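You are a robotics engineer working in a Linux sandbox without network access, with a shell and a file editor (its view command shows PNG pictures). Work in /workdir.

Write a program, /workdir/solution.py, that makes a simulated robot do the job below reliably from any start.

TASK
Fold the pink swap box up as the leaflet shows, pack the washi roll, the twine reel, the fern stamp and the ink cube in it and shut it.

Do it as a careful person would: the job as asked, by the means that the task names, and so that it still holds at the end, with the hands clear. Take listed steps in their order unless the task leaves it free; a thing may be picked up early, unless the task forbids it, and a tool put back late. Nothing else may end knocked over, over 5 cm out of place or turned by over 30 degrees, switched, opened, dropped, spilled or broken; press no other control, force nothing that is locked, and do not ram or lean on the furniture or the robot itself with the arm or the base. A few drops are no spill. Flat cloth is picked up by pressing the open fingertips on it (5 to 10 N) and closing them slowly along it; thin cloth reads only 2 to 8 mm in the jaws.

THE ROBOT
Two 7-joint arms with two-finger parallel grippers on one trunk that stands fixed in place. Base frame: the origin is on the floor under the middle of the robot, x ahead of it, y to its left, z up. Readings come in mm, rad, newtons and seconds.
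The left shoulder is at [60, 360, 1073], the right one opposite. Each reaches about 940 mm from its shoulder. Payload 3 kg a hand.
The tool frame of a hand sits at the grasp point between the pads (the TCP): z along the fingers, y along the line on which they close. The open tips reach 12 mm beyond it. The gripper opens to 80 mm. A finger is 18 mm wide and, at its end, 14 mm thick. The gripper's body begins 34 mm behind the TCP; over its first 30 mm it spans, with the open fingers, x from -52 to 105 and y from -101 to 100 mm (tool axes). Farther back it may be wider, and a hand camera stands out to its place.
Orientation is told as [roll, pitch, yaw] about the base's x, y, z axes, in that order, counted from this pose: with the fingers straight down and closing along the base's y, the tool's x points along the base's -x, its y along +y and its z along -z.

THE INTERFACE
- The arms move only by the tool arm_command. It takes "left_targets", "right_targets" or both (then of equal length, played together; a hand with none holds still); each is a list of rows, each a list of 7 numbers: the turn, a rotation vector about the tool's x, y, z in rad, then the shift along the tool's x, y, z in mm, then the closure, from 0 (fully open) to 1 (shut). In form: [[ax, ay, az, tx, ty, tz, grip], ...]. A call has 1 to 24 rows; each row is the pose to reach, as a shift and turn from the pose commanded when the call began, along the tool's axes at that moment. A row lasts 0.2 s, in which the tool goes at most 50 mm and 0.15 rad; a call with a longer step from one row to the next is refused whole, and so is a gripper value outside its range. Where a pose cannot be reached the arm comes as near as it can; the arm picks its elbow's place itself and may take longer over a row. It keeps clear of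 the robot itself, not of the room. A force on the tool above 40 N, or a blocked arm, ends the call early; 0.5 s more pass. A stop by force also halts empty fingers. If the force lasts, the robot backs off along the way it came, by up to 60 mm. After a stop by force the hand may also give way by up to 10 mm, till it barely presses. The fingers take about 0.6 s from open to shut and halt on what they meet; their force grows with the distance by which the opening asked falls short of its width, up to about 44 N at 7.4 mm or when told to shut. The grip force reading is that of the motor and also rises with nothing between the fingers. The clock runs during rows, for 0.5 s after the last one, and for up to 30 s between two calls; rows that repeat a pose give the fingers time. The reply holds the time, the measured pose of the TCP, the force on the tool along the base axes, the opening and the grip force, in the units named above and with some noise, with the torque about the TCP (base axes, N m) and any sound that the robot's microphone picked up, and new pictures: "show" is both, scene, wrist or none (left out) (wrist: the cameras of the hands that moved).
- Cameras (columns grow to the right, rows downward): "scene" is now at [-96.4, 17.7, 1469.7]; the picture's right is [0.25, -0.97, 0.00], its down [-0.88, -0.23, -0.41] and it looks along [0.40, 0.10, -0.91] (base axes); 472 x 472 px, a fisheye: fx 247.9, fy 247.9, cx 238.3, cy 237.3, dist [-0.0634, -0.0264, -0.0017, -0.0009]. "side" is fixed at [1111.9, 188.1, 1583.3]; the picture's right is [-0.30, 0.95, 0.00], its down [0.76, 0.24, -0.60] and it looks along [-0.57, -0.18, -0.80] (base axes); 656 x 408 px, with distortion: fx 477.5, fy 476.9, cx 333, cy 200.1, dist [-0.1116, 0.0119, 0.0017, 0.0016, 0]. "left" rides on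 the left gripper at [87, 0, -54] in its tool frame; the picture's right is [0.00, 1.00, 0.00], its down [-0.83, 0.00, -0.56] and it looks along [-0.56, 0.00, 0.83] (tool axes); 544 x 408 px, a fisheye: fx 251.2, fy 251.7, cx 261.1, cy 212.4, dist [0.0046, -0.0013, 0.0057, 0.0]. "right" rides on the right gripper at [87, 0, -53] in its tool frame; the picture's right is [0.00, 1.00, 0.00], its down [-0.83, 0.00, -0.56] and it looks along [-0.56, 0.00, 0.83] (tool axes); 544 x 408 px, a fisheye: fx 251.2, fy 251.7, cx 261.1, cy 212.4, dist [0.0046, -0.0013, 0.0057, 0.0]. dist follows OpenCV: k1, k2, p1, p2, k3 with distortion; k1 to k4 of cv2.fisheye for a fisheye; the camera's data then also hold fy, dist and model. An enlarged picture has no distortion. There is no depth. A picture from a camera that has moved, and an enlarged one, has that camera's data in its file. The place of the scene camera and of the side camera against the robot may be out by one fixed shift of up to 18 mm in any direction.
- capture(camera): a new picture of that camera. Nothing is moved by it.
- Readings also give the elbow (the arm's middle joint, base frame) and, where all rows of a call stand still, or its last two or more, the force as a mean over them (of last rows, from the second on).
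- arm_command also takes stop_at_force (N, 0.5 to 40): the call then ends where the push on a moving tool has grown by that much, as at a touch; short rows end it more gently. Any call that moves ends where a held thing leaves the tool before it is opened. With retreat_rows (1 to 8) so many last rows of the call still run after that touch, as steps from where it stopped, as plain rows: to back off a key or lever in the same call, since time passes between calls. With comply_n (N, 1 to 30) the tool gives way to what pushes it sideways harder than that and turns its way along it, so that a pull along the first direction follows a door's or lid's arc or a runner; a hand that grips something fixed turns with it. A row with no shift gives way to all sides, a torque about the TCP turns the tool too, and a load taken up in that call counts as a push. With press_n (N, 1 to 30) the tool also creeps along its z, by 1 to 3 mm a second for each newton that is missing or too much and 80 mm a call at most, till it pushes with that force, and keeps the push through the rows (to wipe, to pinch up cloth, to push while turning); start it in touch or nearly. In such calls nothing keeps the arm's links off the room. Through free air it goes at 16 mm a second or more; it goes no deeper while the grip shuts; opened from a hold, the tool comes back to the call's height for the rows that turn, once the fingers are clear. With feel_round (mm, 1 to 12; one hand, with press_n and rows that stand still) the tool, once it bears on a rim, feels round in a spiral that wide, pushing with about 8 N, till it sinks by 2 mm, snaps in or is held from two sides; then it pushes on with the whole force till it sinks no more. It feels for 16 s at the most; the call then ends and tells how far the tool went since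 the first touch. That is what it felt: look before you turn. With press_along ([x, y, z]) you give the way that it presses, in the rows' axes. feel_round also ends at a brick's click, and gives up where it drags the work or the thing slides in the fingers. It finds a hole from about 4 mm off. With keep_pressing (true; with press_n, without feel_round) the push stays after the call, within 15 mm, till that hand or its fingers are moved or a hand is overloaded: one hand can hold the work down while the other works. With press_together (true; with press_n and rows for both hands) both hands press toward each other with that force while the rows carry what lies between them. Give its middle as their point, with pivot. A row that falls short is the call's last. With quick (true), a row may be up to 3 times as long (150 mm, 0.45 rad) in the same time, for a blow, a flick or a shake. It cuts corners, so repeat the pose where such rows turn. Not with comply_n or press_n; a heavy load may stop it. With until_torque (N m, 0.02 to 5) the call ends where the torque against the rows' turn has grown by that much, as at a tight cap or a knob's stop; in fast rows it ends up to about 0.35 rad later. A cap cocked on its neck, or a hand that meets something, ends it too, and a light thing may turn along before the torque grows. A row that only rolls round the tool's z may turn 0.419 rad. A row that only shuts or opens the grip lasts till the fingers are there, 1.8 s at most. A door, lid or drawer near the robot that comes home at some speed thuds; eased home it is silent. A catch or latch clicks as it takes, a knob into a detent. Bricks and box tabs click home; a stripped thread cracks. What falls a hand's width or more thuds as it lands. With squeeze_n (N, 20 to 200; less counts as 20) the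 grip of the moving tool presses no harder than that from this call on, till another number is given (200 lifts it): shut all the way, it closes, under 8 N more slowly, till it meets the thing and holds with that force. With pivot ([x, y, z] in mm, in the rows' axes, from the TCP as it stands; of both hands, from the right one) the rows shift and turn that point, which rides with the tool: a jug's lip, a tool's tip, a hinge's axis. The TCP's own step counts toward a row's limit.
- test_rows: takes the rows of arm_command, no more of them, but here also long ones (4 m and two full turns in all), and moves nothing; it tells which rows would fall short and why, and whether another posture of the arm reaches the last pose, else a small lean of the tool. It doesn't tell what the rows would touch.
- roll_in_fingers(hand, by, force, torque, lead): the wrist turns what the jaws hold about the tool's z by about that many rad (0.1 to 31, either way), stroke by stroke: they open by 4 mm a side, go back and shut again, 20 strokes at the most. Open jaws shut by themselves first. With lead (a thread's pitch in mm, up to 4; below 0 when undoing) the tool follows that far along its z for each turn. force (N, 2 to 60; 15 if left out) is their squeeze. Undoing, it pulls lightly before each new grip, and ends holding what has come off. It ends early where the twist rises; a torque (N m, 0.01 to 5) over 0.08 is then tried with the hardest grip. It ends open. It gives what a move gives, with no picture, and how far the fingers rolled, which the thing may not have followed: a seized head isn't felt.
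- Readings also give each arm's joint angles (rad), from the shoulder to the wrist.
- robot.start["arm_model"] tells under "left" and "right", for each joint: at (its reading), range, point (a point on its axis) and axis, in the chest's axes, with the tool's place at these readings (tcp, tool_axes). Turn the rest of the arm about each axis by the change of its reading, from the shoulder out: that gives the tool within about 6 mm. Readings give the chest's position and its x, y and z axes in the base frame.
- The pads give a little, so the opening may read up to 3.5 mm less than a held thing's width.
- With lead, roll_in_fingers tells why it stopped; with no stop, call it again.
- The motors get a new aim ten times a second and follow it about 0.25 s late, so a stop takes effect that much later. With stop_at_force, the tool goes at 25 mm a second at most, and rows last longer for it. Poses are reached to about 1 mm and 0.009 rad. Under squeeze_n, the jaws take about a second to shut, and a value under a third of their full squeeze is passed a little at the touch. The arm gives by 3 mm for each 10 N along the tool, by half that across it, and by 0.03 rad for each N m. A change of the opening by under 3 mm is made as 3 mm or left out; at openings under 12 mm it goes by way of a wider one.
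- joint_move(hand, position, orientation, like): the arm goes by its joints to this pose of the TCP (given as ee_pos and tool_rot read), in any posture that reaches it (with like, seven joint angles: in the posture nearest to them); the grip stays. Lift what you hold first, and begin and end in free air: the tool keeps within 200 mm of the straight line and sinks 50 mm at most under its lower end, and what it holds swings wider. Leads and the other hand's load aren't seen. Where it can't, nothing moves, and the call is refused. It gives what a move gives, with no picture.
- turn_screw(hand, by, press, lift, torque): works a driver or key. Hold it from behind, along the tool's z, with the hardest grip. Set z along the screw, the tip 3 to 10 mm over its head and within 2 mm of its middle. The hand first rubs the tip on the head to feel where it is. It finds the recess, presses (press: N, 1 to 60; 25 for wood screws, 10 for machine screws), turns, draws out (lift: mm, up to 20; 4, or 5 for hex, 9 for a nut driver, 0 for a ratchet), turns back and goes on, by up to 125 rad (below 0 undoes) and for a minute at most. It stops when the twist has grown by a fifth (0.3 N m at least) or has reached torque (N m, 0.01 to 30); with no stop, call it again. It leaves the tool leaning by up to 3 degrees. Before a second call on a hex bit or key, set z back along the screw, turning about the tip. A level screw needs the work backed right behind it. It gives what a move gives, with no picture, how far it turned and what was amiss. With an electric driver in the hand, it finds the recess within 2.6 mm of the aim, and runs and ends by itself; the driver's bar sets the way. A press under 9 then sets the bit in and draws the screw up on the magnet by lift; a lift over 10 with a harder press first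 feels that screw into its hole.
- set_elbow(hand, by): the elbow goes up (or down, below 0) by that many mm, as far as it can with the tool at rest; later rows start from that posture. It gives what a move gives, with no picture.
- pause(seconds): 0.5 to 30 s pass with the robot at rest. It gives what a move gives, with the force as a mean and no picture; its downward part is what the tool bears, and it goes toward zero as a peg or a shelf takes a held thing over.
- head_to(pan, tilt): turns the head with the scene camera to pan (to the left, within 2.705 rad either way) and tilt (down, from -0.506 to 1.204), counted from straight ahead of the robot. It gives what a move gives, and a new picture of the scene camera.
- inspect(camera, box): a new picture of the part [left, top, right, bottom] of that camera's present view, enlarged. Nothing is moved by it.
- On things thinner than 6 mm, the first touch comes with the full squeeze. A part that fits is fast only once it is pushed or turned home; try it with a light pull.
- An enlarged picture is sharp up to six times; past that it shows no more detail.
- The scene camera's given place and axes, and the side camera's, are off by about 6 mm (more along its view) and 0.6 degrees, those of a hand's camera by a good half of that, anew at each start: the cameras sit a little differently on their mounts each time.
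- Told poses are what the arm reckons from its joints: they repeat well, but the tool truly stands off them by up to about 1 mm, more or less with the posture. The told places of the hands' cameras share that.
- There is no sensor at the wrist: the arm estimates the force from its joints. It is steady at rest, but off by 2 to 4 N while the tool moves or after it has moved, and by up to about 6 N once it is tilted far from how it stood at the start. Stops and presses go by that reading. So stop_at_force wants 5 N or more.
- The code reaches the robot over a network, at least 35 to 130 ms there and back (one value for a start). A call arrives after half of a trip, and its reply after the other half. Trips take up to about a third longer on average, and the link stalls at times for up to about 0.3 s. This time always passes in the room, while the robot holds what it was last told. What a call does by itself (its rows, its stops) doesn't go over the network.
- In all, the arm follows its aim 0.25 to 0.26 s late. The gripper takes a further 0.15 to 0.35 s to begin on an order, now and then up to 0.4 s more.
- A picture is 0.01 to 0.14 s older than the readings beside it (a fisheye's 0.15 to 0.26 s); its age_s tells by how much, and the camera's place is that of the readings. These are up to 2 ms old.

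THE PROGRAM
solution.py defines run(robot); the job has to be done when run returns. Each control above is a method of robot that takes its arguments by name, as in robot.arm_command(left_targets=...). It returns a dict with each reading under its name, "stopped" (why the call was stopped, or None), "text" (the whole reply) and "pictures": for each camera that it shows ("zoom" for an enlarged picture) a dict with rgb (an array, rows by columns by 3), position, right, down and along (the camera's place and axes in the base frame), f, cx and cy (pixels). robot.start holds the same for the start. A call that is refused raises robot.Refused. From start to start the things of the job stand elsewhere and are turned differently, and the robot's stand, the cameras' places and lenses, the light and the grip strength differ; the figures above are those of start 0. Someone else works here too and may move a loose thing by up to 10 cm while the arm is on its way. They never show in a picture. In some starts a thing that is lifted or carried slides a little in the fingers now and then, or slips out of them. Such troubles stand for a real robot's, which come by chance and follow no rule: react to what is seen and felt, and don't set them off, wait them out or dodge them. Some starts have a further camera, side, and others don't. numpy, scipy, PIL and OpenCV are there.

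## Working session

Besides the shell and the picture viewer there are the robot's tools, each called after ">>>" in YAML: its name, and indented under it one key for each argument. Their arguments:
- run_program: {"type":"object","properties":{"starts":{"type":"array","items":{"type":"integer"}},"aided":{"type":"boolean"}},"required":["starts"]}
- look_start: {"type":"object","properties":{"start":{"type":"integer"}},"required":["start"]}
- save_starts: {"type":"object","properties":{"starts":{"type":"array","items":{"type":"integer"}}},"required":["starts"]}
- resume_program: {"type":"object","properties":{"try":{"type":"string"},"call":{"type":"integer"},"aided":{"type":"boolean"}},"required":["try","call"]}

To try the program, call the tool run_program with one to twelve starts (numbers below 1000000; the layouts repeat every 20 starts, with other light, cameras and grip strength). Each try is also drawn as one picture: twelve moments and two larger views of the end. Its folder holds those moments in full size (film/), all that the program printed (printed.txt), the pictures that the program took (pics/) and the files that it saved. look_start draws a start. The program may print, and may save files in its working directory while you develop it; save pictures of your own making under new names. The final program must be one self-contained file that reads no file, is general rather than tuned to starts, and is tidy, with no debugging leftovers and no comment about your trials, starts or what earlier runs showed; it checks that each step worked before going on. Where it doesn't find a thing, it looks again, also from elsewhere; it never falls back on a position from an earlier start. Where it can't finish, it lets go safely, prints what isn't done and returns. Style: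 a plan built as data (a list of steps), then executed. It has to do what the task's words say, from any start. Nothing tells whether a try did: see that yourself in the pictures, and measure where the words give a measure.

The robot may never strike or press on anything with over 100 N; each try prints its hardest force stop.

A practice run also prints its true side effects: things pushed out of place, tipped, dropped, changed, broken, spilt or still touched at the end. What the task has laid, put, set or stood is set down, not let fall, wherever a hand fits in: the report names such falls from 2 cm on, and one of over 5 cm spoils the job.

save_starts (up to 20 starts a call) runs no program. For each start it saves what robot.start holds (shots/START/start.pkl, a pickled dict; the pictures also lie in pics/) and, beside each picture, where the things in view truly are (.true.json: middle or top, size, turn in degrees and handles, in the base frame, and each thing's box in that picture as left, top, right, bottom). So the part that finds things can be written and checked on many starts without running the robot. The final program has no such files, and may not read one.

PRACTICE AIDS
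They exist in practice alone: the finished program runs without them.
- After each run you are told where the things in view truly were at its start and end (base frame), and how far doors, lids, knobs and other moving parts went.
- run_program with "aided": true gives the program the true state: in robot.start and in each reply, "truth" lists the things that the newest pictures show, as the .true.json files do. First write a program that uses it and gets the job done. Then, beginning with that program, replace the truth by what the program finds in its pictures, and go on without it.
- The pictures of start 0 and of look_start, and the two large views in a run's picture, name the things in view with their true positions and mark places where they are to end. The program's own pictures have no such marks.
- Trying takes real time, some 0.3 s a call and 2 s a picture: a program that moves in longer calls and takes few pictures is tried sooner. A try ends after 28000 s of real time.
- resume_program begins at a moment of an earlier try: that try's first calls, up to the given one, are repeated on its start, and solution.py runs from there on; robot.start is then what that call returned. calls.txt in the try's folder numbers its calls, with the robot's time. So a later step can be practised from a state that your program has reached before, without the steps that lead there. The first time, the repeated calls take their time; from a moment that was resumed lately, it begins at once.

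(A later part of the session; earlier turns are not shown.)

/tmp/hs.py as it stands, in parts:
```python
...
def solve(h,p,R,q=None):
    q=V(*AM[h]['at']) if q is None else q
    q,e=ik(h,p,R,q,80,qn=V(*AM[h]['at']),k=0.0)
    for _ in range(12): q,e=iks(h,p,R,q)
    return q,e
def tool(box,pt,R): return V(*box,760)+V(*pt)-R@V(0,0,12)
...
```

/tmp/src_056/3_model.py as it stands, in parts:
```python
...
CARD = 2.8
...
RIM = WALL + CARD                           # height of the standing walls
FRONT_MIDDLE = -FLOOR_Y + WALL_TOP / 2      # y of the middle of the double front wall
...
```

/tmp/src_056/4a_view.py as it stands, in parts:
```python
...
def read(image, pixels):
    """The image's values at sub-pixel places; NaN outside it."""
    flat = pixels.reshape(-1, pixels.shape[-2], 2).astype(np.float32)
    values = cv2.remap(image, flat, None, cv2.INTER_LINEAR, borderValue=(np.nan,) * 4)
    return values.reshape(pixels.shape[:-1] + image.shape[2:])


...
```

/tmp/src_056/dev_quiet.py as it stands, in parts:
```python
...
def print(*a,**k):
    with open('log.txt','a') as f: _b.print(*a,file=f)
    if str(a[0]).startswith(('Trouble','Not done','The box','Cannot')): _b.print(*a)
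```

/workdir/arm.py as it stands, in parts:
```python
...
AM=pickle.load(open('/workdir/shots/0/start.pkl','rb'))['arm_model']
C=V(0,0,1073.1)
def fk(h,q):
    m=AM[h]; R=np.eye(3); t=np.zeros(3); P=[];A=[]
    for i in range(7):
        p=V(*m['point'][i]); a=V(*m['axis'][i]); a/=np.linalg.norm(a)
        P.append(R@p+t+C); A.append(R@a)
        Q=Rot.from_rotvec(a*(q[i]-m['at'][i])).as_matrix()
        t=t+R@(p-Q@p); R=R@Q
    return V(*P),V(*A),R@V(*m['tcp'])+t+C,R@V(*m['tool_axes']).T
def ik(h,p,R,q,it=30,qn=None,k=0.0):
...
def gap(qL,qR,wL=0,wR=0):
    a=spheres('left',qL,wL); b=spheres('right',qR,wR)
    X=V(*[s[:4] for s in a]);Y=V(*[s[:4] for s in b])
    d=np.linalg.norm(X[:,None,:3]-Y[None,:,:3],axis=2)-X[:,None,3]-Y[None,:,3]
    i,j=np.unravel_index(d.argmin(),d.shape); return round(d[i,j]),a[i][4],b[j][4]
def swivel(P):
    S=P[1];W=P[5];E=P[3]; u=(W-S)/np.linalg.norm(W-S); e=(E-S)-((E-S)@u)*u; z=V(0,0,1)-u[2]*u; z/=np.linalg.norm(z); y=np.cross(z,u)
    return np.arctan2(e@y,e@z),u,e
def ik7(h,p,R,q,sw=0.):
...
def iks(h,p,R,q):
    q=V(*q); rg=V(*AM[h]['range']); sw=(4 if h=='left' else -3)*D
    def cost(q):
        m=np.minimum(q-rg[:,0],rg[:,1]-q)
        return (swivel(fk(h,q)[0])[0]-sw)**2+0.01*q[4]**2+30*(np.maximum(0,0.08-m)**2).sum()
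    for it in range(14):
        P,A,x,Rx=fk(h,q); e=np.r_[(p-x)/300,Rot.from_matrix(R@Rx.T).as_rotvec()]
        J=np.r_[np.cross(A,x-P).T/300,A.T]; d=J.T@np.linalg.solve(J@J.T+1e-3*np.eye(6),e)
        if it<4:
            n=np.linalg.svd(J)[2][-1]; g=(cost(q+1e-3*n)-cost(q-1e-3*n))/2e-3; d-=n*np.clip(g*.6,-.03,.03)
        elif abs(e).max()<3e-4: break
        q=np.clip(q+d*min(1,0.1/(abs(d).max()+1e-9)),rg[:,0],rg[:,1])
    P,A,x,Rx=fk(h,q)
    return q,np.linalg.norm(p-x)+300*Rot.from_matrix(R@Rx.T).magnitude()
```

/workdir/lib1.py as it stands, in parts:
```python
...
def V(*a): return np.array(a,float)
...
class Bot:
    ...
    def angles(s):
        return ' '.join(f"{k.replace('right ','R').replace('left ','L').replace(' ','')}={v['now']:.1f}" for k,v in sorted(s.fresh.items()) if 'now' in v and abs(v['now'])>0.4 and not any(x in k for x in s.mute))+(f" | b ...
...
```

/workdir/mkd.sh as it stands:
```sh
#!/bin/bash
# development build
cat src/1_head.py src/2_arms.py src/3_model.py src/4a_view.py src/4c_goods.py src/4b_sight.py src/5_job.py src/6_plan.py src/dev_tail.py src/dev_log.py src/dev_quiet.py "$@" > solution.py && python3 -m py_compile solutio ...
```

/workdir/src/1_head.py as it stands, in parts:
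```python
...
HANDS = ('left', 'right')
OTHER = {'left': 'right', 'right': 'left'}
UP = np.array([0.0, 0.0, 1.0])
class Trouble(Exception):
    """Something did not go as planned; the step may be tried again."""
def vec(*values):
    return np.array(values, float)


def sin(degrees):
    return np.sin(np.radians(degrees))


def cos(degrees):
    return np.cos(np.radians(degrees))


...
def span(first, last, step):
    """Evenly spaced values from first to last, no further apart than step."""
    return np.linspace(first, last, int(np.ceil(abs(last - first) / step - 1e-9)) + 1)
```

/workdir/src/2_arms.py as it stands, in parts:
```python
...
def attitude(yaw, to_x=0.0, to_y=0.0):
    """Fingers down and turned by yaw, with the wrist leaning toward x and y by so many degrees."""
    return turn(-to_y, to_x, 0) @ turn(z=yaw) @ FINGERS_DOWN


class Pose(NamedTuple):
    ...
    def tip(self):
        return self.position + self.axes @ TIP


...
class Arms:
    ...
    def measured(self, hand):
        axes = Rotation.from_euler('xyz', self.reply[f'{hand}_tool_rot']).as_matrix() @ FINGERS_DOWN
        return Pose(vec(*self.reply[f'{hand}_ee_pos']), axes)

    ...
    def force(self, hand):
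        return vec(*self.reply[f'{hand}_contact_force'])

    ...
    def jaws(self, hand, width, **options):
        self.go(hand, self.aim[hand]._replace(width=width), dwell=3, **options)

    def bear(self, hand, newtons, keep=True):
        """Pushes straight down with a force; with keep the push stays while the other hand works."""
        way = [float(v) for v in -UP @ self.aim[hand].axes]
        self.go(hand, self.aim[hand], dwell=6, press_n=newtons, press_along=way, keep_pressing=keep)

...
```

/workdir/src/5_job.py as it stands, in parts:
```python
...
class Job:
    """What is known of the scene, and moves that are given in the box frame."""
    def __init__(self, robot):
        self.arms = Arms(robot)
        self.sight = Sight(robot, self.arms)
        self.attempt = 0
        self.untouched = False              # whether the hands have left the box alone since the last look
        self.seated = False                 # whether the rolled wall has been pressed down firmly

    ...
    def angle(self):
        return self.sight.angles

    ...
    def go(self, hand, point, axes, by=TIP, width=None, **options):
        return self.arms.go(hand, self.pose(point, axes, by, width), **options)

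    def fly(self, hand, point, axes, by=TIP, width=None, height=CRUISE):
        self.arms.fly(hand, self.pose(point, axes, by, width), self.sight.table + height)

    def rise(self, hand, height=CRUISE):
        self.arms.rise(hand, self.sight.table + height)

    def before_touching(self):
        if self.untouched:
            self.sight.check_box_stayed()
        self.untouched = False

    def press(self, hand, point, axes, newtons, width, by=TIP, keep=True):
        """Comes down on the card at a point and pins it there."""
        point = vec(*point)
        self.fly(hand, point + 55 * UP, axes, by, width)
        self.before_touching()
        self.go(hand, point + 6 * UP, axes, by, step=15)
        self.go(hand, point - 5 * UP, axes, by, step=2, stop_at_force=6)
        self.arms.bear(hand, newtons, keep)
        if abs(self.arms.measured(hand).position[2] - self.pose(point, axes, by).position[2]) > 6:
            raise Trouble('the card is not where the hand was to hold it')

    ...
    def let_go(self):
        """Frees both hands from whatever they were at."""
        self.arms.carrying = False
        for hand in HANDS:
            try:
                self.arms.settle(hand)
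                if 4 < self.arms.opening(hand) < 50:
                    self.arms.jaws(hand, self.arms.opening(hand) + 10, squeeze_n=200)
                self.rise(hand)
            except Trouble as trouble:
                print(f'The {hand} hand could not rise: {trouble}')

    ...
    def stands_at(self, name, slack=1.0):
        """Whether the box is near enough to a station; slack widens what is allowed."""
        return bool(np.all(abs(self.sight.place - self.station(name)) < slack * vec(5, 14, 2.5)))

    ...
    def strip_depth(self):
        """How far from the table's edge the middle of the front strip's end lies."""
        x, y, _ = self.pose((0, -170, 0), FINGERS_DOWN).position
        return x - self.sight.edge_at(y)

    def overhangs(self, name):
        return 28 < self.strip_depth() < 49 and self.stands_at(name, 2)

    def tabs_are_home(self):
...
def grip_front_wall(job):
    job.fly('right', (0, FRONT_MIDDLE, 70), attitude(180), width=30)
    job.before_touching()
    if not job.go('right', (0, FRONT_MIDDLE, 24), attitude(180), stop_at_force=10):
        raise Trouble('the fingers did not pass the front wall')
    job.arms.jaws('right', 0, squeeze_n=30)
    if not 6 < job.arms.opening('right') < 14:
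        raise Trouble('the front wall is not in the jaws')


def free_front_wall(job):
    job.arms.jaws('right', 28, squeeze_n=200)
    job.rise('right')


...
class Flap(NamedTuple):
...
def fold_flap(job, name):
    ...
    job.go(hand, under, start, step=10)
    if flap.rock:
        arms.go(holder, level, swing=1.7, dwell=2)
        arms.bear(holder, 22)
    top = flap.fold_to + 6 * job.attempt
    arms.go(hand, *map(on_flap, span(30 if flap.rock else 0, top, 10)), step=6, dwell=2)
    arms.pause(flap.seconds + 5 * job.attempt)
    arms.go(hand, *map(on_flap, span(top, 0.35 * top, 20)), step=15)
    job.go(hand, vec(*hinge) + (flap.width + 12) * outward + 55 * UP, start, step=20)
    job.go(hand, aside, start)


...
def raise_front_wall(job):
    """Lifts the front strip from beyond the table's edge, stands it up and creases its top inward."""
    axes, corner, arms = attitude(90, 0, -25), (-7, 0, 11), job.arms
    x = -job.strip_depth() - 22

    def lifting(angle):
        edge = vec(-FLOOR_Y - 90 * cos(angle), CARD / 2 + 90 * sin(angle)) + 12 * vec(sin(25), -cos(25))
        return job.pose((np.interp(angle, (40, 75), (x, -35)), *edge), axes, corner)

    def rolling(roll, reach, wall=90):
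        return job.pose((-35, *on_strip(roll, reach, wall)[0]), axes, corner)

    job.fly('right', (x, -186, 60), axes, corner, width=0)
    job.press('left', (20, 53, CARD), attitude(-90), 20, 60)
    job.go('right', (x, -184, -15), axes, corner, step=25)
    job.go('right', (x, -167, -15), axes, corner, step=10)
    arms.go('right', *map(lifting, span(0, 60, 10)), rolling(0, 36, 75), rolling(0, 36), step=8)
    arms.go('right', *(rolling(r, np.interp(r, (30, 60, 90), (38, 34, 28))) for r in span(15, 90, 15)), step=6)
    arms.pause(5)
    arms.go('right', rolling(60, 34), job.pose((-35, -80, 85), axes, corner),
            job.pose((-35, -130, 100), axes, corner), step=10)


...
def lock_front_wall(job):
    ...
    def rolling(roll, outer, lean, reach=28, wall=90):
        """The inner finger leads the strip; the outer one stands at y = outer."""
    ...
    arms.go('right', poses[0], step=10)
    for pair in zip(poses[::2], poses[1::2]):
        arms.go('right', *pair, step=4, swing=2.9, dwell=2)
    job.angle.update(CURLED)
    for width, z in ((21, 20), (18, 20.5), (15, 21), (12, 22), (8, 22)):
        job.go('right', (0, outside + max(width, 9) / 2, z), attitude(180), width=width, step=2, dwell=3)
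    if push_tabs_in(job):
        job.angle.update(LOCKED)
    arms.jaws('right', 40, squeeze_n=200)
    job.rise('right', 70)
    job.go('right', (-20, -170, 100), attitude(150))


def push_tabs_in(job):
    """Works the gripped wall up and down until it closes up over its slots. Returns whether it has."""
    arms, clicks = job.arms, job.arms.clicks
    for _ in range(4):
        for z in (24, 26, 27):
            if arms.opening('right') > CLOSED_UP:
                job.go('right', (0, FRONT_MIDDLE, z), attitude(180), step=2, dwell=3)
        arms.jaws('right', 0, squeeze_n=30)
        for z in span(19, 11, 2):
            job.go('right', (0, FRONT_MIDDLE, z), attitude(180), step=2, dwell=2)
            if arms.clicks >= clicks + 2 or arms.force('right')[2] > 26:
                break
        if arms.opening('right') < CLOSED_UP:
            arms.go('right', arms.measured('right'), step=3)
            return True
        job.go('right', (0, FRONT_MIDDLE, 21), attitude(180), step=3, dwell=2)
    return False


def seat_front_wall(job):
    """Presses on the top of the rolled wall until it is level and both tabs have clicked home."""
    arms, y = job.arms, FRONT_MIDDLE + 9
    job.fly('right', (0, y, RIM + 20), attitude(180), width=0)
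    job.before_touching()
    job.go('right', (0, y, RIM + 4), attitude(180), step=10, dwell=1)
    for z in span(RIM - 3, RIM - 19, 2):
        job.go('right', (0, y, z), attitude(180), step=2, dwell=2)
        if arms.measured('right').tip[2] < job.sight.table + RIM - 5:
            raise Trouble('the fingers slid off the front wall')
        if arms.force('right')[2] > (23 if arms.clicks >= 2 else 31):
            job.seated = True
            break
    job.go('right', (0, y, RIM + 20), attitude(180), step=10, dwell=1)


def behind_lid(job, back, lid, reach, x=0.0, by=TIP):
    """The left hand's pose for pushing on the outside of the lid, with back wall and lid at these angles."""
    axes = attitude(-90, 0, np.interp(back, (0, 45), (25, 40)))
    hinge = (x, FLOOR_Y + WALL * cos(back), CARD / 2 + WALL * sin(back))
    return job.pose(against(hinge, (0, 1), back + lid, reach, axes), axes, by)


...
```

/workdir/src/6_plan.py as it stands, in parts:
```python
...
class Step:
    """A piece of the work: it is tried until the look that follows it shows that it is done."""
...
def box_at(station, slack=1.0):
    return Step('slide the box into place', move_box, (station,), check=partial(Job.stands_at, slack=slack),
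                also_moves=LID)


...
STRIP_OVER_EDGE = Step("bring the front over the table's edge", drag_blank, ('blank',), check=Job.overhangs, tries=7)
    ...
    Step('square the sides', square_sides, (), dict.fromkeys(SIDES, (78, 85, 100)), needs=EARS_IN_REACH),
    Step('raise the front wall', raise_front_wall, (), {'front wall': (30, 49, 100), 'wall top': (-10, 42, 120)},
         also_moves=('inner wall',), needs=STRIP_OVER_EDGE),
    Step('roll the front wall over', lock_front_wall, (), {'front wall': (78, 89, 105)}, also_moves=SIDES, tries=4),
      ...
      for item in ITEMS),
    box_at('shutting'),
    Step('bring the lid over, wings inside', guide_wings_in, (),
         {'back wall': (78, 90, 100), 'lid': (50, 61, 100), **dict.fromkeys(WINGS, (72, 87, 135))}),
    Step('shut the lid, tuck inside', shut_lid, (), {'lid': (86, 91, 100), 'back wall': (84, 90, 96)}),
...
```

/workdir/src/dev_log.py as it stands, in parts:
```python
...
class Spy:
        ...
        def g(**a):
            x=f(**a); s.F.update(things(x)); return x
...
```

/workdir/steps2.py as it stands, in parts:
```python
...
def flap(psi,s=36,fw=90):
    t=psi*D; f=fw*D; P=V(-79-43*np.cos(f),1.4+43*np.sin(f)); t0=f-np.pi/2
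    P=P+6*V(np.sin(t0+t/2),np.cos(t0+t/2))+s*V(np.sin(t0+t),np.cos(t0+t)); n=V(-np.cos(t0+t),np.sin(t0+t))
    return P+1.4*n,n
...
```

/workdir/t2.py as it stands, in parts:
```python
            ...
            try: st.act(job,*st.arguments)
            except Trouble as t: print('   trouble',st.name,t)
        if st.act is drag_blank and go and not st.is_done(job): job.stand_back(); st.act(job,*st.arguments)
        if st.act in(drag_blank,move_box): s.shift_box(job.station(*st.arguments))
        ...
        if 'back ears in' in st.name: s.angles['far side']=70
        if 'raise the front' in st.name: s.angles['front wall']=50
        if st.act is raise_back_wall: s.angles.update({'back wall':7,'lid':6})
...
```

```bash
cd /workdir; python3 - <<'E'
from arm import *
for l,r in (([0.68, 0.3, -0.23, 2.72, 0.5, 0.14, -1.65],[0.61, 0.34, 0.44, 2.4, 0.92, 0.09, -1.44]),([0.17, 0.39, -0.04, 2.51, 0.06, 0.24, -1.47],[0.5, 0.62, 0.43, 2.0, 0.2, 0.26, -0.95])):
    print(gap(V(*l),V(*r),60,0))
    for h,q in(('left',l),('right',r)):
        P,A,x,R=fk(h,V(*q)); print(h,'tcp',x.round(),'j6',P[5].round(),'axis',A[5].round(1),'elbow',P[3].round(),'swivel',round(swivel(P)[0]/D))
E
cat >> /tmp/hs.py <<'E'
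E
sed -i '/^search(/d' /tmp/hs.py; grep -n "def raise_front_wall" -A22 src/5_job.py | head -5
```

```text
(42, 'j6', 'lbox')
left tcp [422. 234. 775.] j6 [333. 232. 982.] axis [-0.  1. -0.] elbow [ 204.  268. 1351.] swivel -4
right tcp [358.  88. 852.] j6 [ 268.   -6. 1035.] axis [-0.1  0.9  0.4] elbow [ 184. -230. 1346.] swivel -8
(42, 'j6', 'lbox')
left tcp [514. 306. 774.] j6 [425. 313. 981.] axis [0.1 1.  0. ] elbow [ 254.  330. 1334.] swivel -1
right tcp [456. 173. 848.] j6 [ 387.   40. 1015.] axis [-0.6  0.7  0.3] elbow [ 258. -212. 1287.] swivel -14
356:def raise_front_wall(job):
357-    """Lifts the front strip from beyond the table's edge, stands it up and creases its top inward."""
358-    axes, corner, arms = attitude(90, 0, -25), (-7, 0, 11), job.arms
359-    x = -job.strip_depth() - 22
360-
```

```bash
cd /workdir; cat > /tmp/hs2.py <<'E'
exec(open('/tmp/hs.py').read())
def sn(d): return np.sin(d*D)
def cs(d): return np.cos(d*D)
def on_strip(roll, reach, wall=90.0):
    lean = wall - 90
    top = V(-79 - 43 * cs(wall), 1.4 + 43 * sn(wall)); normal = V(-cs(lean + roll), sn(lean + roll))
    return top + 6 * V(sn(lean + roll / 2), cs(lean + roll / 2)) + reach * V(sn(lean + roll), cs(lean + roll))+normal*1.4
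QL={(396,183):V(0.68, 0.3, -0.23, 2.72, 0.5, 0.14, -1.65),(492,248):V(0.17, 0.39, -0.04, 2.51, 0.06, 0.24, -1.47)}
for hold,leans,reach,xr in(((20,53),(-25,-25),(36,38,34,28),-35),((20,61),(-25,-25),(36,38,34,28),-35),((20,61),(-38,-38),(36,38,34,28),-35),((20,61),(-38,-30),(30,32,32,28),-35),((20,61),(-38,-30),(30,32,32,28),0),((0,61),(-38,-30),(30,32,32,28),20)):
    out=[]
    for b,q0 in QL.items():
        R=att(-90); ql=ik('left',tool(b,(*hold,3),R),R,q0)[0]; g=[]
        for roll,r in zip((0,30,60,90),reach):
            R=att(90,0,np.interp(roll,(30,90),leans)); p=V(*b,760)+V(xr,*on_strip(roll,r))-R@V(-7,0,11)
            qr,e=solve('right',p,R); g.append(gap(ql,qr,60,0)[0])
        out.append(g)
    print(hold,leans,reach,xr,out)
E
python3 /tmp/hs2.py
```

```text
(20, 53) (-25, -25) (36, 38, 34, 28) -35 [[41, 25, 26, 20], [53, 36, 36, 48]]
(20, 61) (-25, -25) (36, 38, 34, 28) -35 [[46, 30, 30, 26], [58, 41, 40, 52]]
(20, 61) (-38, -38) (36, 38, 34, 28) -35 [[62, 47, 31, 27], [74, 58, 58, 57]]
(20, 61) (-38, -30) (30, 32, 32, 28) -35 [[65, 48, 24, 14], [77, 63, 54, 57]]
(20, 61) (-38, -30) (30, 32, 32, 28) 0 [[70, 53, 27, 15], [88, 73, 58, 54]]
(0, 61) (-38, -30) (30, 32, 32, 28) 20 [[81, 65, 38, 24], [90, 73, 58, 54]]
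```

```bash
cd /workdir; cat > /tmp/hs2.py <<'E'
exec(open('/tmp/hs.py').read())
import itertools
def sn(d): return np.sin(d*D)
def cs(d): return np.cos(d*D)
def on_strip(roll, reach, wall=90.0):
    lean = wall - 90
    top = V(-79 - 43 * cs(wall), 1.4 + 43 * sn(wall)); normal = V(-cs(lean + roll), sn(lean + roll))
    return top + 6 * V(sn(lean + roll / 2), cs(lean + roll / 2)) + reach * V(sn(lean + roll), cs(lean + roll))+normal*1.4
def many(h,p,R,sws):
    q0,e=solve(h,p,R); out=[]
    for sw in sws:
        q,e,m=ik7(h,p,R,q0,sw*D)
        if e<3 and m>0: out.append(q)
    return out or [q0]
B=[(396,183),(492,248)]
L={(hold,lean):[many('left',tool(b,(*hold,4),att(-90,*lean)),att(-90,*lean),(-6,2,10)) for b in B] for hold,lean in(((20,53),(0,0)),((20,61),(0,0)),((20,45),(0,22)),((20,50),(0,14)))}
Rr={}
for xr,tx,ty in((-35,0,-25),(-35,0,-35),(-35,12,-25),(-35,12,-35),(0,12,-35),(-35,20,-35),(0,0,-35)):
    R=att(90,tx,ty); Rr[xr,tx,ty]=[[q for roll,r in zip((0,30,60,90),(36,38,34,28)) for q in many('right',V(*b,760)+V(xr,*on_strip(roll,r))-R@V(-7,0,11),R,(-16,-8,0))] for b in B]
for k,ql in L.items():
    print(k)
    for j,qr in Rr.items(): print('    ',j,*[str(min(gap(a,c,60,0) for a in ql[i] for c in qr[i])).replace("'","") for i in range(2)])
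E
python3 /tmp/hs2.py
```

```text
((20, 53), (0, 0))
     (-35, 0, -25) (9, fore, j6) (17, j6, lbox)
     (-35, 0, -35) (1, fore, j6) (27, fore, j6)
     (-35, 12, -25) (8, fore, j6) (24, j6, lbox)
     (-35, 12, -35) (21, fore, j6) (35, fore, j6)
     (0, 12, -35) (32, fore, j6) (43, fore, j6)
     (-35, 20, -35) (34, fore, j6) (41, j6, lbox)
     (0, 0, -35) (8, fore, j6) (25, fore, j6)
((20, 61), (0, 0))
     (-35, 0, -25) (15, fore, j6) (22, j6, lbox)
     (-35, 0, -35) (7, fore, j6) (33, fore, j6)
     (-35, 12, -25) (14, fore, j6) (28, j6, lbox)
     (-35, 12, -35) (26, fore, j6) (40, j6, lbox)
     (0, 12, -35) (36, fore, j6) (49, fore, j6)
     (-35, 20, -35) (39, fore, j6) (45, j6, lbox)
     (0, 0, -35) (13, fore, j6) (31, fore, j6)
((20, 45), (0, 22))
     (-35, 0, -25) (64, j6, lbox) (63, j6, lbox)
     (-35, 0, -35) (58, j6, j6) (77, j6, lbox)
     (-35, 12, -25) (62, j6, lbox) (62, j6, lbox)
     (-35, 12, -35) (69, j6, j6) (75, lbox, lbox)
     (0, 12, -35) (64, j6, j6) (69, lbox, finger)
     (-35, 20, -35) (70, j6, j6) (71, lbox, lbox)
     (0, 0, -35) (55, j6, j6) (69, lbox, finger)
((20, 50), (0, 14))
     (-35, 0, -25) (40, j6, lbox) (40, j6, lbox)
     (-35, 0, -35) (32, j6, j6) (54, j6, lbox)
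     (-35, 12, -25) (39, j6, lbox) (40, j6, lbox)
     (-35, 12, -35) (43, j6, j6) (54, j6, lbox)
     (0, 12, -35) (39, j6, j6) (57, j6, lbox)
     (-35, 20, -35) (44, j6, j6) (55, j6, lbox)
     (0, 0, -35) (29, j6, j6) (54, j6, j6)
```

```bash
cd /workdir; python3 - <<'E'
p='src/5_job.py'; s=open(p).read()
s=s.replace("""    x = -job.strip_depth() - 22
""","""    flat = job.angle['front wall'] < 20
    x = -job.strip_depth() - 22 if flat else -35
""")
s=s.replace("""    job.press('left', (20, 53, CARD), attitude(-90), 20, 60)
    job.go('right', (x, -184, -15), axes, corner, step=25)
    job.go('right', (x, -167, -15), axes, corner, step=10)
    arms.go('right', *map(lifting, span(0, 60, 10)), rolling(0, 36, 75), rolling(0, 36), step=8)
""","""    job.press('left', (20, 44, 6), attitude(-90, 0, 22), 20, 60)
    if flat:
        job.go('right', (x, -184, -15), axes, corner, step=25)
        job.go('right', (x, -167, -15), axes, corner, step=10)
    arms.go('right', *map(lifting, span(0 if flat else 20, 60, 10)), rolling(0, 36, 75), rolling(0, 36), step=8)
""")
s=s.replace("""        return 28 < self.strip_depth() < 49 and self.stands_at(name, 2)
""","""        return self.angle['front wall'] > 20 or 28 < self.strip_depth() < 49 and self.stands_at(name, 2)

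    def strip_is_creased(self):
        return self.angle['wall top'] + self.angle['inner wall'] > 28
""")
s=s.replace("""        arms.jaws('right', 0, squeeze_n=30)
        for z in span(19, 11, 2):""","""        for z in span(19, 1, 2):""").replace("arms.clicks >= clicks + 2 or arms.force('right')[2] > 26","arms.clicks >= clicks + 2 or arms.force('right')[2] > 28")
s=s.replace("    arms.jaws('right', 40, squeeze_n=200)\n    job.rise('right', 70)","    arms.jaws('right', 40)\n    job.rise('right', 70)")
# holder last
s=s.replace("""        self.seated = False  ""","""        self.holder = 'left'                # the hand that last pinned the card
        self.seated = False  """)
s=s.replace("""        self.arms.bear(hand, newtons, keep)
""","""        self.arms.bear(hand, newtons, keep)
        self.holder = hand
""")
s=s.replace("""        \"\"\"Frees both hands from whatever they were at.\"\"\"
        self.arms.carrying = False
        for hand in HANDS:""","""        \"\"\"Frees both hands from whatever they were at, the one that pins the card last.\"\"\"
        self.arms.carrying = False
        for hand in (OTHER[self.holder], self.holder):""")
old=s[s.index("    arms, y = job.arms, FRONT_MIDDLE + 9"):s.index("def behind_lid")]
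new='''    arms, y, axes = job.arms, FRONT_MIDDLE + 8, attitude(180, 0, 9)     # tilted to bear on the inner edge
    job.fly('right', (0, y, RIM + 20), axes, width=0)
    job.before_touching()
    job.go('right', (0, y, RIM + 4), axes, step=10, dwell=1)
    for z in span(RIM - 3, RIM - 19, 2):
        job.go('right', (0, y, z), axes, step=2, dwell=2)
        if arms.measured('right').tip[2] < job.sight.table + RIM - 6:
            raise Trouble('the fingers slid off the front wall')
        if arms.force('right')[2] > (23 if arms.clicks >= 2 else 31):
            job.seated = True
            break
    job.go('right', (0, y, RIM + 20), axes, step=10, dwell=1)


'''
s=s.replace(old,new)
s=s.replace("""def free_front_wall(job):
""","""def free_front_wall(job):
    job.seated = False                      # handling lifts the inner wall a little
""")
open(p,'w').write(s)
p='src/6_plan.py'; s=open(p).read()
s=s.replace("""{'front wall': (30, 49, 100), 'wall top': (-10, 42, 120)},
         also_moves=('inner wall',), needs=STRIP_OVER_EDGE),""","""{'front wall': (30, 49, 100), 'wall top': (-10, 42, 120)},
         check=Job.strip_is_creased, also_moves=('inner wall',), needs=STRIP_OVER_EDGE),""")
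s=s.replace("""    box_at('shutting'),
""","""    box_at('shutting'),
    Step('press the front wall level again', seat_front_wall, check=Job.tabs_are_home),
""")
open(p,'w').write(s)
s=open('arm.py').read()
s=s.replace("sw=(4 if h=='left' else -3)*D","sw=SW[h]*D").replace("C=V(0,0,1073.1)","C=V(0,0,1073.1)\nimport os; SW=dict(zip(('left','right'),map(float,os.environ.get('SW','4,-3').split(','))))")
open('arm.py','w').write(s)
s=open('t2.py').read()
s=s.replace("s.angles['front wall']=50","s.angles['front wall']=50; s.angles['wall top']=45")
s=s.replace("except Trouble as t: print('   trouble',st.name,t)","except Trouble as t:\n                if 'slid off' not in str(t): print('   trouble',st.name,t)")
open('t2.py','w').write(s)
E
python3 -c "
import numpy as np
exec(open('/workdir/src/1_head.py').read()+open('/workdir/src/2_arms.py').read())
a=attitude(180,0,9); print('outer finger edge z', (a@vec(0,13.3,0)).round(1))"
(for k in 6 14 3; do SW=-6,-14 GAP=48 python3 t2.py $k > /tmp/t2_a$k.txt 2>&1; done &) ; for k in 6 14 3; do SW=-6,4 GAP=48 python3 t2.py $k > /tmp/t2_b$k.txt 2>&1; done; sleep 5; cat /tmp/t2_{a,b}{6,14,3}.txt | grep -v time | cut -c1-100 | sed 's/stations.*//'
```

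```text
outer finger edge z [ -0.  -13.1   2.1]
LAYOUT 6 edge 351.0 
   fold the near side up|fold_flap:1145 right gap (46, j6, j6)
   fold the back ears in|fold_ears:1167 left leaf (20, left, body)
LAYOUT 14 edge 451 
   fold the near side up|fold_flap:1145 right gap (41, j6, cam)
LAYOUT 3 edge 551.0 
   fold the far side up|fold_flap:1130 left reach (693, left)
   fold the far side up|fold_flap:1133 left reach (693, left)
   fold the far side up|fold_flap:1147 left reach (693, left)
   fold the near side up|fold_flap:1145 right gap (46, j6, cam)
LAYOUT 6 edge 351.0 
   fold the back ears in|fold_ears:1167 left leaf (20, left, body)
LAYOUT 14 edge 451 
   fold the near side up|fold_flap:1145 right gap (41, j6, cam)
LAYOUT 3 edge 551.0 
   fold the far side up|fold_flap:1130 left reach (693, left)
   fold the far side up|fold_flap:1133 left reach (693, left)
   fold the far side up|fold_flap:1147 left reach (693, left)
   fold the near side up|fold_flap:1145 right gap (46, j6, cam)
```

```bash
cd /workdir; python3 - <<'E'
p='src/5_job.py'; s=open(p).read()
s=s.replace("    job.go(hand, vec(*hinge) + (flap.width + 12) * outward + 55 * UP, start, step=20)\n","    job.go(hand, outside + 45 * UP, start, step=20)\n")
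open(p,'w').write(s)
E
SW=-6,4 GAP=48 python3 t2.py 14,6 "fold the" | cut -c1-100; ./mkd.sh
```

```text
LAYOUT 14 edge 451 stations [[491.0, 246.0], [491.0, 246.0], [493.0, 146.0], [520.0, 139.0], [533.0,
   fold the near side up|fold_flap:1145 right gap (41, j6, cam)
   time 318
LAYOUT 6 edge 351.0 stations [[391.0, 182.0], [473.0, 182.0], [393.0, 82.0], [433.0, 75.0], [481.0, 
   fold the back ears in|fold_ears:1167 left leaf (20, left, body)
   time 318
```

>>> run_program:
  starts: [166,134,125,127]
  aided: true

```text
start 166: the program ran to its end; ended at 1224 s after 719 calls; force stops 2, the hardest at 40 N; side effects: card thanks was pushed out of place; picture: runs/060_start166/film.png
truly, at the start (base frame, mm): pink swap box middle [524.0, 226.0, 761.0], turned -1.0 degrees; washi roll middle [458.0, -81.0, 774.0], turned -20.0 degrees; pink swap box inside top [524.0, 227.0, 763.0], turned -1.0 degrees; twine reel middle [533.0, -108.0, 779.0], turned -20.0 degrees; fern stamp middle [431.0, -156.0, 775.0], turned -16.0 degrees; ink cube middle [506.0, -183.0, 774.0], turned -25.0 degrees; box leaflet middle [715.0, 350.0, 883.0], turned -90.0 degrees; pink swap box back wall middle [526.0, 326.0, 761.0], turned to -0.0 degrees (shut 90.0, open 0.0); pink swap box right back ear middle [621.0, 324.0, 761.0], turned to 0.0 degrees (shut 90.0, open 0.0); pink swap box right side middle [620.0, 224.0, 761.0], turned to 0.0 degrees (shut 90.0, open 0.0); pink swap box left back ear middle [430.0, 327.0, 761.0], turned to 0.0 degrees (shut 90.0, open 0.0); pink swap box left side middle [428.0, 227.0, 761.0], turned to 0.0 degrees (shut 90.0, open 0.0); pink swap box lid middle [527.0, 422.0, 761.0], turned to 0.0 degrees (shut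 90.0, open 0.0); pink swap box front wall middle [523.0, 125.0, 761.0], turned to -0.0 degrees (shut 90.0, open 0.0); pink swap box right lid wing middle [613.0, 423.0, 761.0], turned to 0.0 degrees (shut 90.0, open 0.0); pink swap box right front ear middle [618.0, 121.0, 761.0], turned to -0.0 degrees (shut 90.0, open 0.0)
truly, at the end (base frame, mm): pink swap box middle [526.0, 124.0, 761.0], turned -19.0 degrees; washi roll middle [501.0, 152.0, 773.0], turned 31.0 degrees; pink swap box inside top [527.0, 125.0, 763.0], turned -19.0 degrees; twine reel middle [559.0, 137.0, 778.0], turned -121.0 degrees; fern stamp middle [544.0, 90.0, 774.0], turned -19.0 degrees; ink cube middle [486.0, 115.0, 773.0], turned -111.0 degrees; pink swap box lid flap middle [580.0, 280.0, 931.0], turned to 78.6 degrees (shut 90.0, open 0.0); pink swap box lid middle [574.0, 262.0, 854.0], turned to 27.0 degrees (shut 90.0, open 0.0); pink swap box right lid wing middle [648.0, 227.0, 861.0], turned to 44.0 degrees (shut 90.0, open 0.0); pink swap box left lid wing middle [493.0, 282.0, 861.0], turned to 36.5 degrees (shut 90.0, open 0.0); cream goods tray middle [482.0, -132.0, 766.0], turned -20.0 degrees; pink swap box wall top middle [501.0, 52.0, 805.0], turned to 80.1 degrees (shut 90.0, open 0.0); pink swap box back wall middle [558.0, 215.0, 775.0], turned to 36.9 degrees (shut 90.0, open 0.0); pink swap box front wall middle [500.0, 49.0, 783.0], turned to 89.4 degrees (shut 90.0, open 0.0); pink swap box right back ear middle [598.0, 180.0, 784.0], turned to 88.6 degrees (shut 90.0, open 0.0); pink swap box inner wall middle [503.0, 56.0, 784.0], turned to 98.8 degrees (shut 90.0, open 0.0)
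truly, parts that move: pink swap box back wall turns from 90 (shut) to 0 (open) degrees: -0 at the start, -1 to 76.9 on the way, 36.9 at the end; pink swap box right back ear turns from 90 (shut) to 0 (open) degrees: 0 at the start, -14.2 to 152.2 on the way, 88.6 at the end; pink swap box right side turns from 90 (shut) to 0 (open) degrees: 0 at the start, 0 to 141.2 on the way, 88.5 at the end; pink swap box left back ear turns from 90 (shut) to 0 (open) degrees: 0 at the start, -14.3 to 150.5 on the way, 88.1 at the end; pink swap box left side turns from 90 (shut) to 0 (open) degrees: 0 at the start, 0 to 141.2 on the way, 88.5 at the end; pink swap box lid turns from 90 (shut) to 0 (open) degrees: 0 at the start, -0.4 to 69.2 on the way, 27 at the end; pink swap box front wall turns from 90 (shut) to 0 (open) degrees: -0 at the start, -0 to 91 on the way, 89.4 at the end; pink swap box right lid wing turns from 90 (shut) to 0 (open) degrees: 0 at the start, 0 to 100.2 on the way, 44 at the end
Trouble in "bring the back ears within reach": stopped in row 4 (left hand): the force on the tool passed its limit at 40 N (the readings are from after the stop); the commanded pose is now the measured one
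Trouble in "bring the lid over, wings inside": stopped in row 3 (left hand): the force on the tool passed its limit at 40 N (the readings are from after the stop); the commanded pose is now the measured one
Not done: bring the lid over, wings inside; shut the lid, tuck inside

start 134: the program ran to its end; ended at 1040 s after 621 calls; force stops 0; side effects: none; picture: runs/060_start134/film.png
truly, at the start (base frame, mm): pink swap box middle [599.0, 263.0, 761.0], turned -5.0 degrees; washi roll middle [631.0, -8.0, 774.0], turned -92.0 degrees; pink swap box inside top [599.0, 265.0, 763.0], turned -5.0 degrees; twine reel middle [628.0, -88.0, 779.0], turned -92.0 degrees; fern stamp middle [551.0, -5.0, 775.0], turned -88.0 degrees; ink cube middle [548.0, -85.0, 774.0], turned -97.0 degrees; box leaflet middle [815.0, 350.0, 883.0], turned -90.0 degrees; pink swap box right side middle [694.0, 255.0, 761.0], turned to 0.0 degrees (shut 90.0, open 0.0); pink swap box back wall middle [608.0, 364.0, 761.0], turned to -0.0 degrees (shut 90.0, open 0.0); pink swap box left side middle [504.0, 272.0, 761.0], turned to 0.0 degrees (shut 90.0, open 0.0); pink swap box front wall middle [590.0, 163.0, 761.0], turned to -0.0 degrees (shut 90.0, open 0.0); pink swap box wall top middle [588.0, 138.0, 761.0], turned to 0.0 degrees (shut 90.0, open 0.0); pink swap box right back ear middle [703.0, 354.0, 761.0], turned to 0.0 degrees (shut 90.0, open 0.0); cream goods tray middle [589.0, -46.0, 766.0], turned -92.0 degrees; pink swap box right front ear middle [685.0, 152.0, 761.0], turned to -0.0 degrees (shut 90.0, open 0.0); pink swap box left back ear middle [513.0, 371.0, 761.0], turned to 0.0 degrees (shut 90.0, open 0.0)
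truly, at the end (base frame, mm): pink swap box middle [535.0, 202.0, 761.0], turned -5.0 degrees; washi roll middle [510.0, 242.0, 773.0], turned -37.0 degrees; pink swap box inside top [536.0, 204.0, 763.0], turned -5.0 degrees; twine reel middle [570.0, 238.0, 778.0], turned -162.0 degrees; fern stamp middle [565.0, 174.0, 774.0], turned 175.0 degrees; ink cube middle [505.0, 181.0, 773.0], turned 175.0 degrees; pink swap box wall top middle [529.0, 127.0, 805.0], turned to 90.1 degrees (shut 90.0, open 0.0); pink swap box front wall middle [529.0, 123.0, 783.0], turned to 89.3 degrees (shut 90.0, open 0.0); pink swap box inner wall middle [530.0, 130.0, 783.0], turned to 88.9 degrees (shut 90.0, open 0.0); pink swap box right front ear middle [576.0, 123.0, 783.0], turned to 89.5 degrees (shut 90.0, open 0.0); pink swap box lid flap middle [530.0, 136.0, 782.0], turned to 95.8 degrees (shut 90.0, open 0.0); pink swap box left front ear middle [482.0, 131.0, 783.0], turned to 89.5 degrees (shut 90.0, open 0.0); cream goods tray middle [589.0, -46.0, 766.0], turned -92.0 degrees; pink swap box lid middle [536.0, 207.0, 802.0], turned to 91.6 degrees (shut 90.0, open 0.0); pink swap box back wall middle [542.0, 281.0, 783.0], turned to 90.6 degrees (shut 90.0, open 0.0); pink swap box left back ear middle [492.0, 282.0, 783.0], turned to 90.0 degrees (shut 90.0, open 0.0)
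truly, parts that move: pink swap box right side turns from 90 (shut) to 0 (open) degrees: 0 at the start, 0 to 140.3 on the way, 89.3 at the end; pink swap box back wall turns from 90 (shut) to 0 (open) degrees: -0 at the start, -1.1 to 90.6 on the way, 90.6 at the end; pink swap box left side turns from 90 (shut) to 0 (open) degrees: 0 at the start, 0 to 140 on the way, 89.3 at the end; pink swap box front wall turns from 90 (shut) to 0 (open) degrees: -0 at the start, -0 to 90.7 on the way, 89.3 at the end; pink swap box wall top turns from 90 (shut) to 0 (open) degrees: 0 at the start, 0 to 98 on the way, 90.1 at the end; pink swap box right back ear turns from 90 (shut) to 0 (open) degrees: 0 at the start, -12.4 to 151.6 on the way, 90 at the end; pink swap box right front ear turns from 90 (shut) to 0 (open) degrees: -0 at the start, -12.5 to 151 on the way, 89.5 at the end; pink swap box left back ear turns from 90 (shut) to 0 (open) degrees: 0 at the start, -11.8 to 150.7 on the way, 90 at the end
Trouble in "pack the fern stamp": stopped in row 1 (right hand): the held thing left the tool; the commanded pose is now the measured one
The box is folded, packed and shut.

start 125: the program ran to its end; ended at 1210 s after 732 calls; force stops 0; side effects: none; picture: runs/060_start125/film.png
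truly, at the start (base frame, mm): pink swap box middle [502.0, 80.0, 761.0], turned -1.0 degrees; washi roll middle [419.0, -238.0, 774.0], turned 30.0 degrees; pink swap box inside top [502.0, 82.0, 763.0], turned -1.0 degrees; twine reel middle [488.0, -197.0, 779.0], turned 30.0 degrees; fern stamp middle [459.0, -307.0, 775.0], turned 34.0 degrees; ink cube middle [528.0, -267.0, 774.0], turned 25.0 degrees; box leaflet middle [715.0, 200.0, 883.0], turned -90.0 degrees; pink swap box right side middle [598.0, 78.0, 761.0], turned to 0.0 degrees (shut 90.0, open 0.0); pink swap box right front ear middle [595.0, -25.0, 761.0], turned to -0.0 degrees (shut 90.0, open 0.0); cream goods tray middle [474.0, -252.0, 766.0], turned 30.0 degrees; pink swap box right back ear middle [600.0, 178.0, 761.0], turned to 0.0 degrees (shut 90.0, open 0.0); pink swap box front wall middle [500.0, -21.0, 761.0], turned to -0.0 degrees (shut 90.0, open 0.0); journal cover middle [732.0, -285.0, 799.0], turned to -0.0 degrees (shut 0.0, open 192.0); pink swap box wall top middle [499.0, -45.0, 761.0], turned to 0.0 degrees (shut 90.0, open 0.0); pink swap box inner wall middle [499.0, -70.0, 761.0], turned to 0.0 degrees (shut 90.0, open 0.0); front leaf of the bethlehem card middle [862.0, 11.0, 772.0], turned to -0.0 degrees (shut 0.0, open 180.0)
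truly, at the end (base frame, mm): pink swap box middle [483.0, 120.0, 761.0], turned -5.0 degrees; washi roll middle [458.0, 160.0, 773.0], turned 90.0 degrees; pink swap box inside top [483.0, 122.0, 763.0], turned -5.0 degrees; twine reel middle [515.0, 155.0, 778.0], turned -43.0 degrees; fern stamp middle [510.0, 93.0, 774.0], turned -5.0 degrees; ink cube middle [451.0, 98.0, 773.0], turned 84.0 degrees; pink swap box wall top middle [476.0, 45.0, 805.0], turned to 89.8 degrees (shut 90.0, open 0.0); pink swap box front wall middle [476.0, 41.0, 783.0], turned to 89.3 degrees (shut 90.0, open 0.0); pink swap box inner wall middle [477.0, 48.0, 783.0], turned to 89.2 degrees (shut 90.0, open 0.0); pink swap box right front ear middle [523.0, 41.0, 783.0], turned to 89.5 degrees (shut 90.0, open 0.0); pink swap box left front ear middle [429.0, 49.0, 783.0], turned to 89.5 degrees (shut 90.0, open 0.0); pink swap box lid flap middle [477.0, 56.0, 783.0], turned to 103.1 degrees (shut 90.0, open 0.0); pink swap box lid middle [484.0, 125.0, 802.0], turned to 91.4 degrees (shut 90.0, open 0.0); pink swap box back wall middle [490.0, 199.0, 783.0], turned to 90.6 degrees (shut 90.0, open 0.0); pink swap box left back ear middle [440.0, 200.0, 783.0], turned to 90.0 degrees (shut 90.0, open 0.0); pink swap box right back ear middle [539.0, 191.0, 783.0], turned to 90.0 degrees (shut 90.0, open 0.0)
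truly, parts that move: pink swap box right side turns from 90 (shut) to 0 (open) degrees: 0 at the start, 0 to 140.9 on the way, 89.2 at the end; pink swap box right front ear turns from 90 (shut) to 0 (open) degrees: -0 at the start, -13.7 to 150.7 on the way, 89.5 at the end; pink swap box right back ear turns from 90 (shut) to 0 (open) degrees: 0 at the start, -13.7 to 150.3 on the way, 90 at the end; pink swap box front wall turns from 90 (shut) to 0 (open) degrees: -0 at the start, -0 to 90.7 on the way, 89.3 at the end; journal cover turns from 0 (shut) to 192 (open) degrees: -0 at the start, -0 to -0 on the way, -0 at the end; pink swap box wall top turns from 90 (shut) to 0 (open) degrees: 0 at the start, 0 to 98.2 on the way, 89.8 at the end; pink swap box inner wall turns from 90 (shut) to 0 (open) degrees: 0 at the start, 0 to 107.9 on the way, 89.2 at the end; front leaf of the bethlehem card turns from 0 (shut) to 180 (open) degrees: -0 at the start, -0 to -0 on the way, -0 at the end
Trouble in "pack the twine reel": stopped in row 3 (right hand): the held thing left the tool; the commanded pose is now the measured one
The box is folded, packed and shut.

start 127: the program ran to its end; ended at 1085 s after 636 calls; force stops 1, the hardest at 40 N; side effects: none; picture: runs/060_start127/film.png
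truly, at the start (base frame, mm): pink swap box middle [541.0, 128.0, 761.0], turned 6.0 degrees; washi roll middle [585.0, -123.0, 774.0], turned -105.0 degrees; pink swap box inside top [541.0, 130.0, 763.0], turned 6.0 degrees; twine reel middle [564.0, -200.0, 779.0], turned -105.0 degrees; fern stamp middle [508.0, -102.0, 775.0], turned -101.0 degrees; ink cube middle [487.0, -179.0, 774.0], turned -110.0 degrees; journal cover middle [782.0, -235.0, 799.0], turned to -0.0 degrees (shut 0.0, open 192.0); brown junk journal middle [788.0, -242.0, 779.0], turned -102.0 degrees; box leaflet middle [757.0, 256.0, 883.0], turned -91.0 degrees; cream goods tray middle [536.0, -151.0, 766.0], turned -105.0 degrees; pink swap box right back ear middle [626.0, 237.0, 761.0], turned to 0.0 degrees (shut 90.0, open 0.0); pink swap box right side middle [636.0, 138.0, 761.0], turned to 0.0 degrees (shut 90.0, open 0.0); pink swap box back wall middle [531.0, 228.0, 761.0], turned to -0.0 degrees (shut 90.0, open 0.0); pink swap box right lid wing middle [606.0, 335.0, 761.0], turned to 0.0 degrees (shut 90.0, open 0.0); pink swap box lid middle [521.0, 323.0, 761.0], turned to 0.0 degrees (shut 90.0, open 0.0); pink swap box left back ear middle [436.0, 218.0, 761.0], turned to 0.0 degrees (shut 90.0, open 0.0)
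truly, at the end (base frame, mm): pink swap box middle [519.0, 120.0, 761.0], turned -5.0 degrees; washi roll middle [493.0, 158.0, 773.0], turned -45.0 degrees; pink swap box inside top [519.0, 122.0, 763.0], turned -5.0 degrees; twine reel middle [552.0, 156.0, 778.0], turned -175.0 degrees; fern stamp middle [546.0, 93.0, 774.0], turned 175.0 degrees; ink cube middle [488.0, 98.0, 773.0], turned 176.0 degrees; pink swap box wall top middle [512.0, 44.0, 804.0], turned to 90.7 degrees (shut 90.0, open 0.0); pink swap box front wall middle [512.0, 41.0, 783.0], turned to 89.3 degrees (shut 90.0, open 0.0); pink swap box inner wall middle [513.0, 48.0, 783.0], turned to 88.3 degrees (shut 90.0, open 0.0); pink swap box left front ear middle [465.0, 48.0, 783.0], turned to 89.5 degrees (shut 90.0, open 0.0); pink swap box right front ear middle [559.0, 41.0, 783.0], turned to 89.5 degrees (shut 90.0, open 0.0); pink swap box lid flap middle [513.0, 56.0, 782.0], turned to 103.1 degrees (shut 90.0, open 0.0); cream goods tray middle [536.0, -151.0, 766.0], turned -105.0 degrees; pink swap box lid middle [519.0, 125.0, 801.0], turned to 91.8 degrees (shut 90.0, open 0.0); pink swap box back wall middle [525.0, 199.0, 783.0], turned to 90.6 degrees (shut 90.0, open 0.0); pink swap box left back ear middle [475.0, 200.0, 783.0], turned to 90.0 degrees (shut 90.0, open 0.0)
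truly, parts that move: journal cover turns from 0 (shut) to 192 (open) degrees: -0 at the start, -0 to -0 on the way, -0 at the end; pink swap box right back ear turns from 90 (shut) to 0 (open) degrees: 0 at the start, -13.7 to 152.9 on the way, 90 at the end; pink swap box right side turns from 90 (shut) to 0 (open) degrees: 0 at the start, 0 to 140.9 on the way, 89.3 at the end; pink swap box back wall turns from 90 (shut) to 0 (open) degrees: -0 at the start, -1.1 to 90.6 on the way, 90.6 at the end; pink swap box right lid wing turns from 90 (shut) to 0 (open) degrees: 0 at the start, 0 to 102.1 on the way, 87.4 at the end; pink swap box lid turns from 90 (shut) to 0 (open) degrees: 0 at the start, -0.4 to 91.8 on the way, 91.8 at the end; pink swap box left back ear turns from 90 (shut) to 0 (open) degrees: 0 at the start, -11.5 to 153.5 on the way, 90 at the end; pink swap box inner wall turns from 90 (shut) to 0 (open) degrees: 0 at the start, 0 to 105 on the way, 88.3 at the end
Trouble in "roll the front wall over": stopped in row 4 (left hand): the force on the tool passed its limit at 40 N (the readings are from after the stop); the commanded pose is now the measured one
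The box is folded, packed and shut.
```

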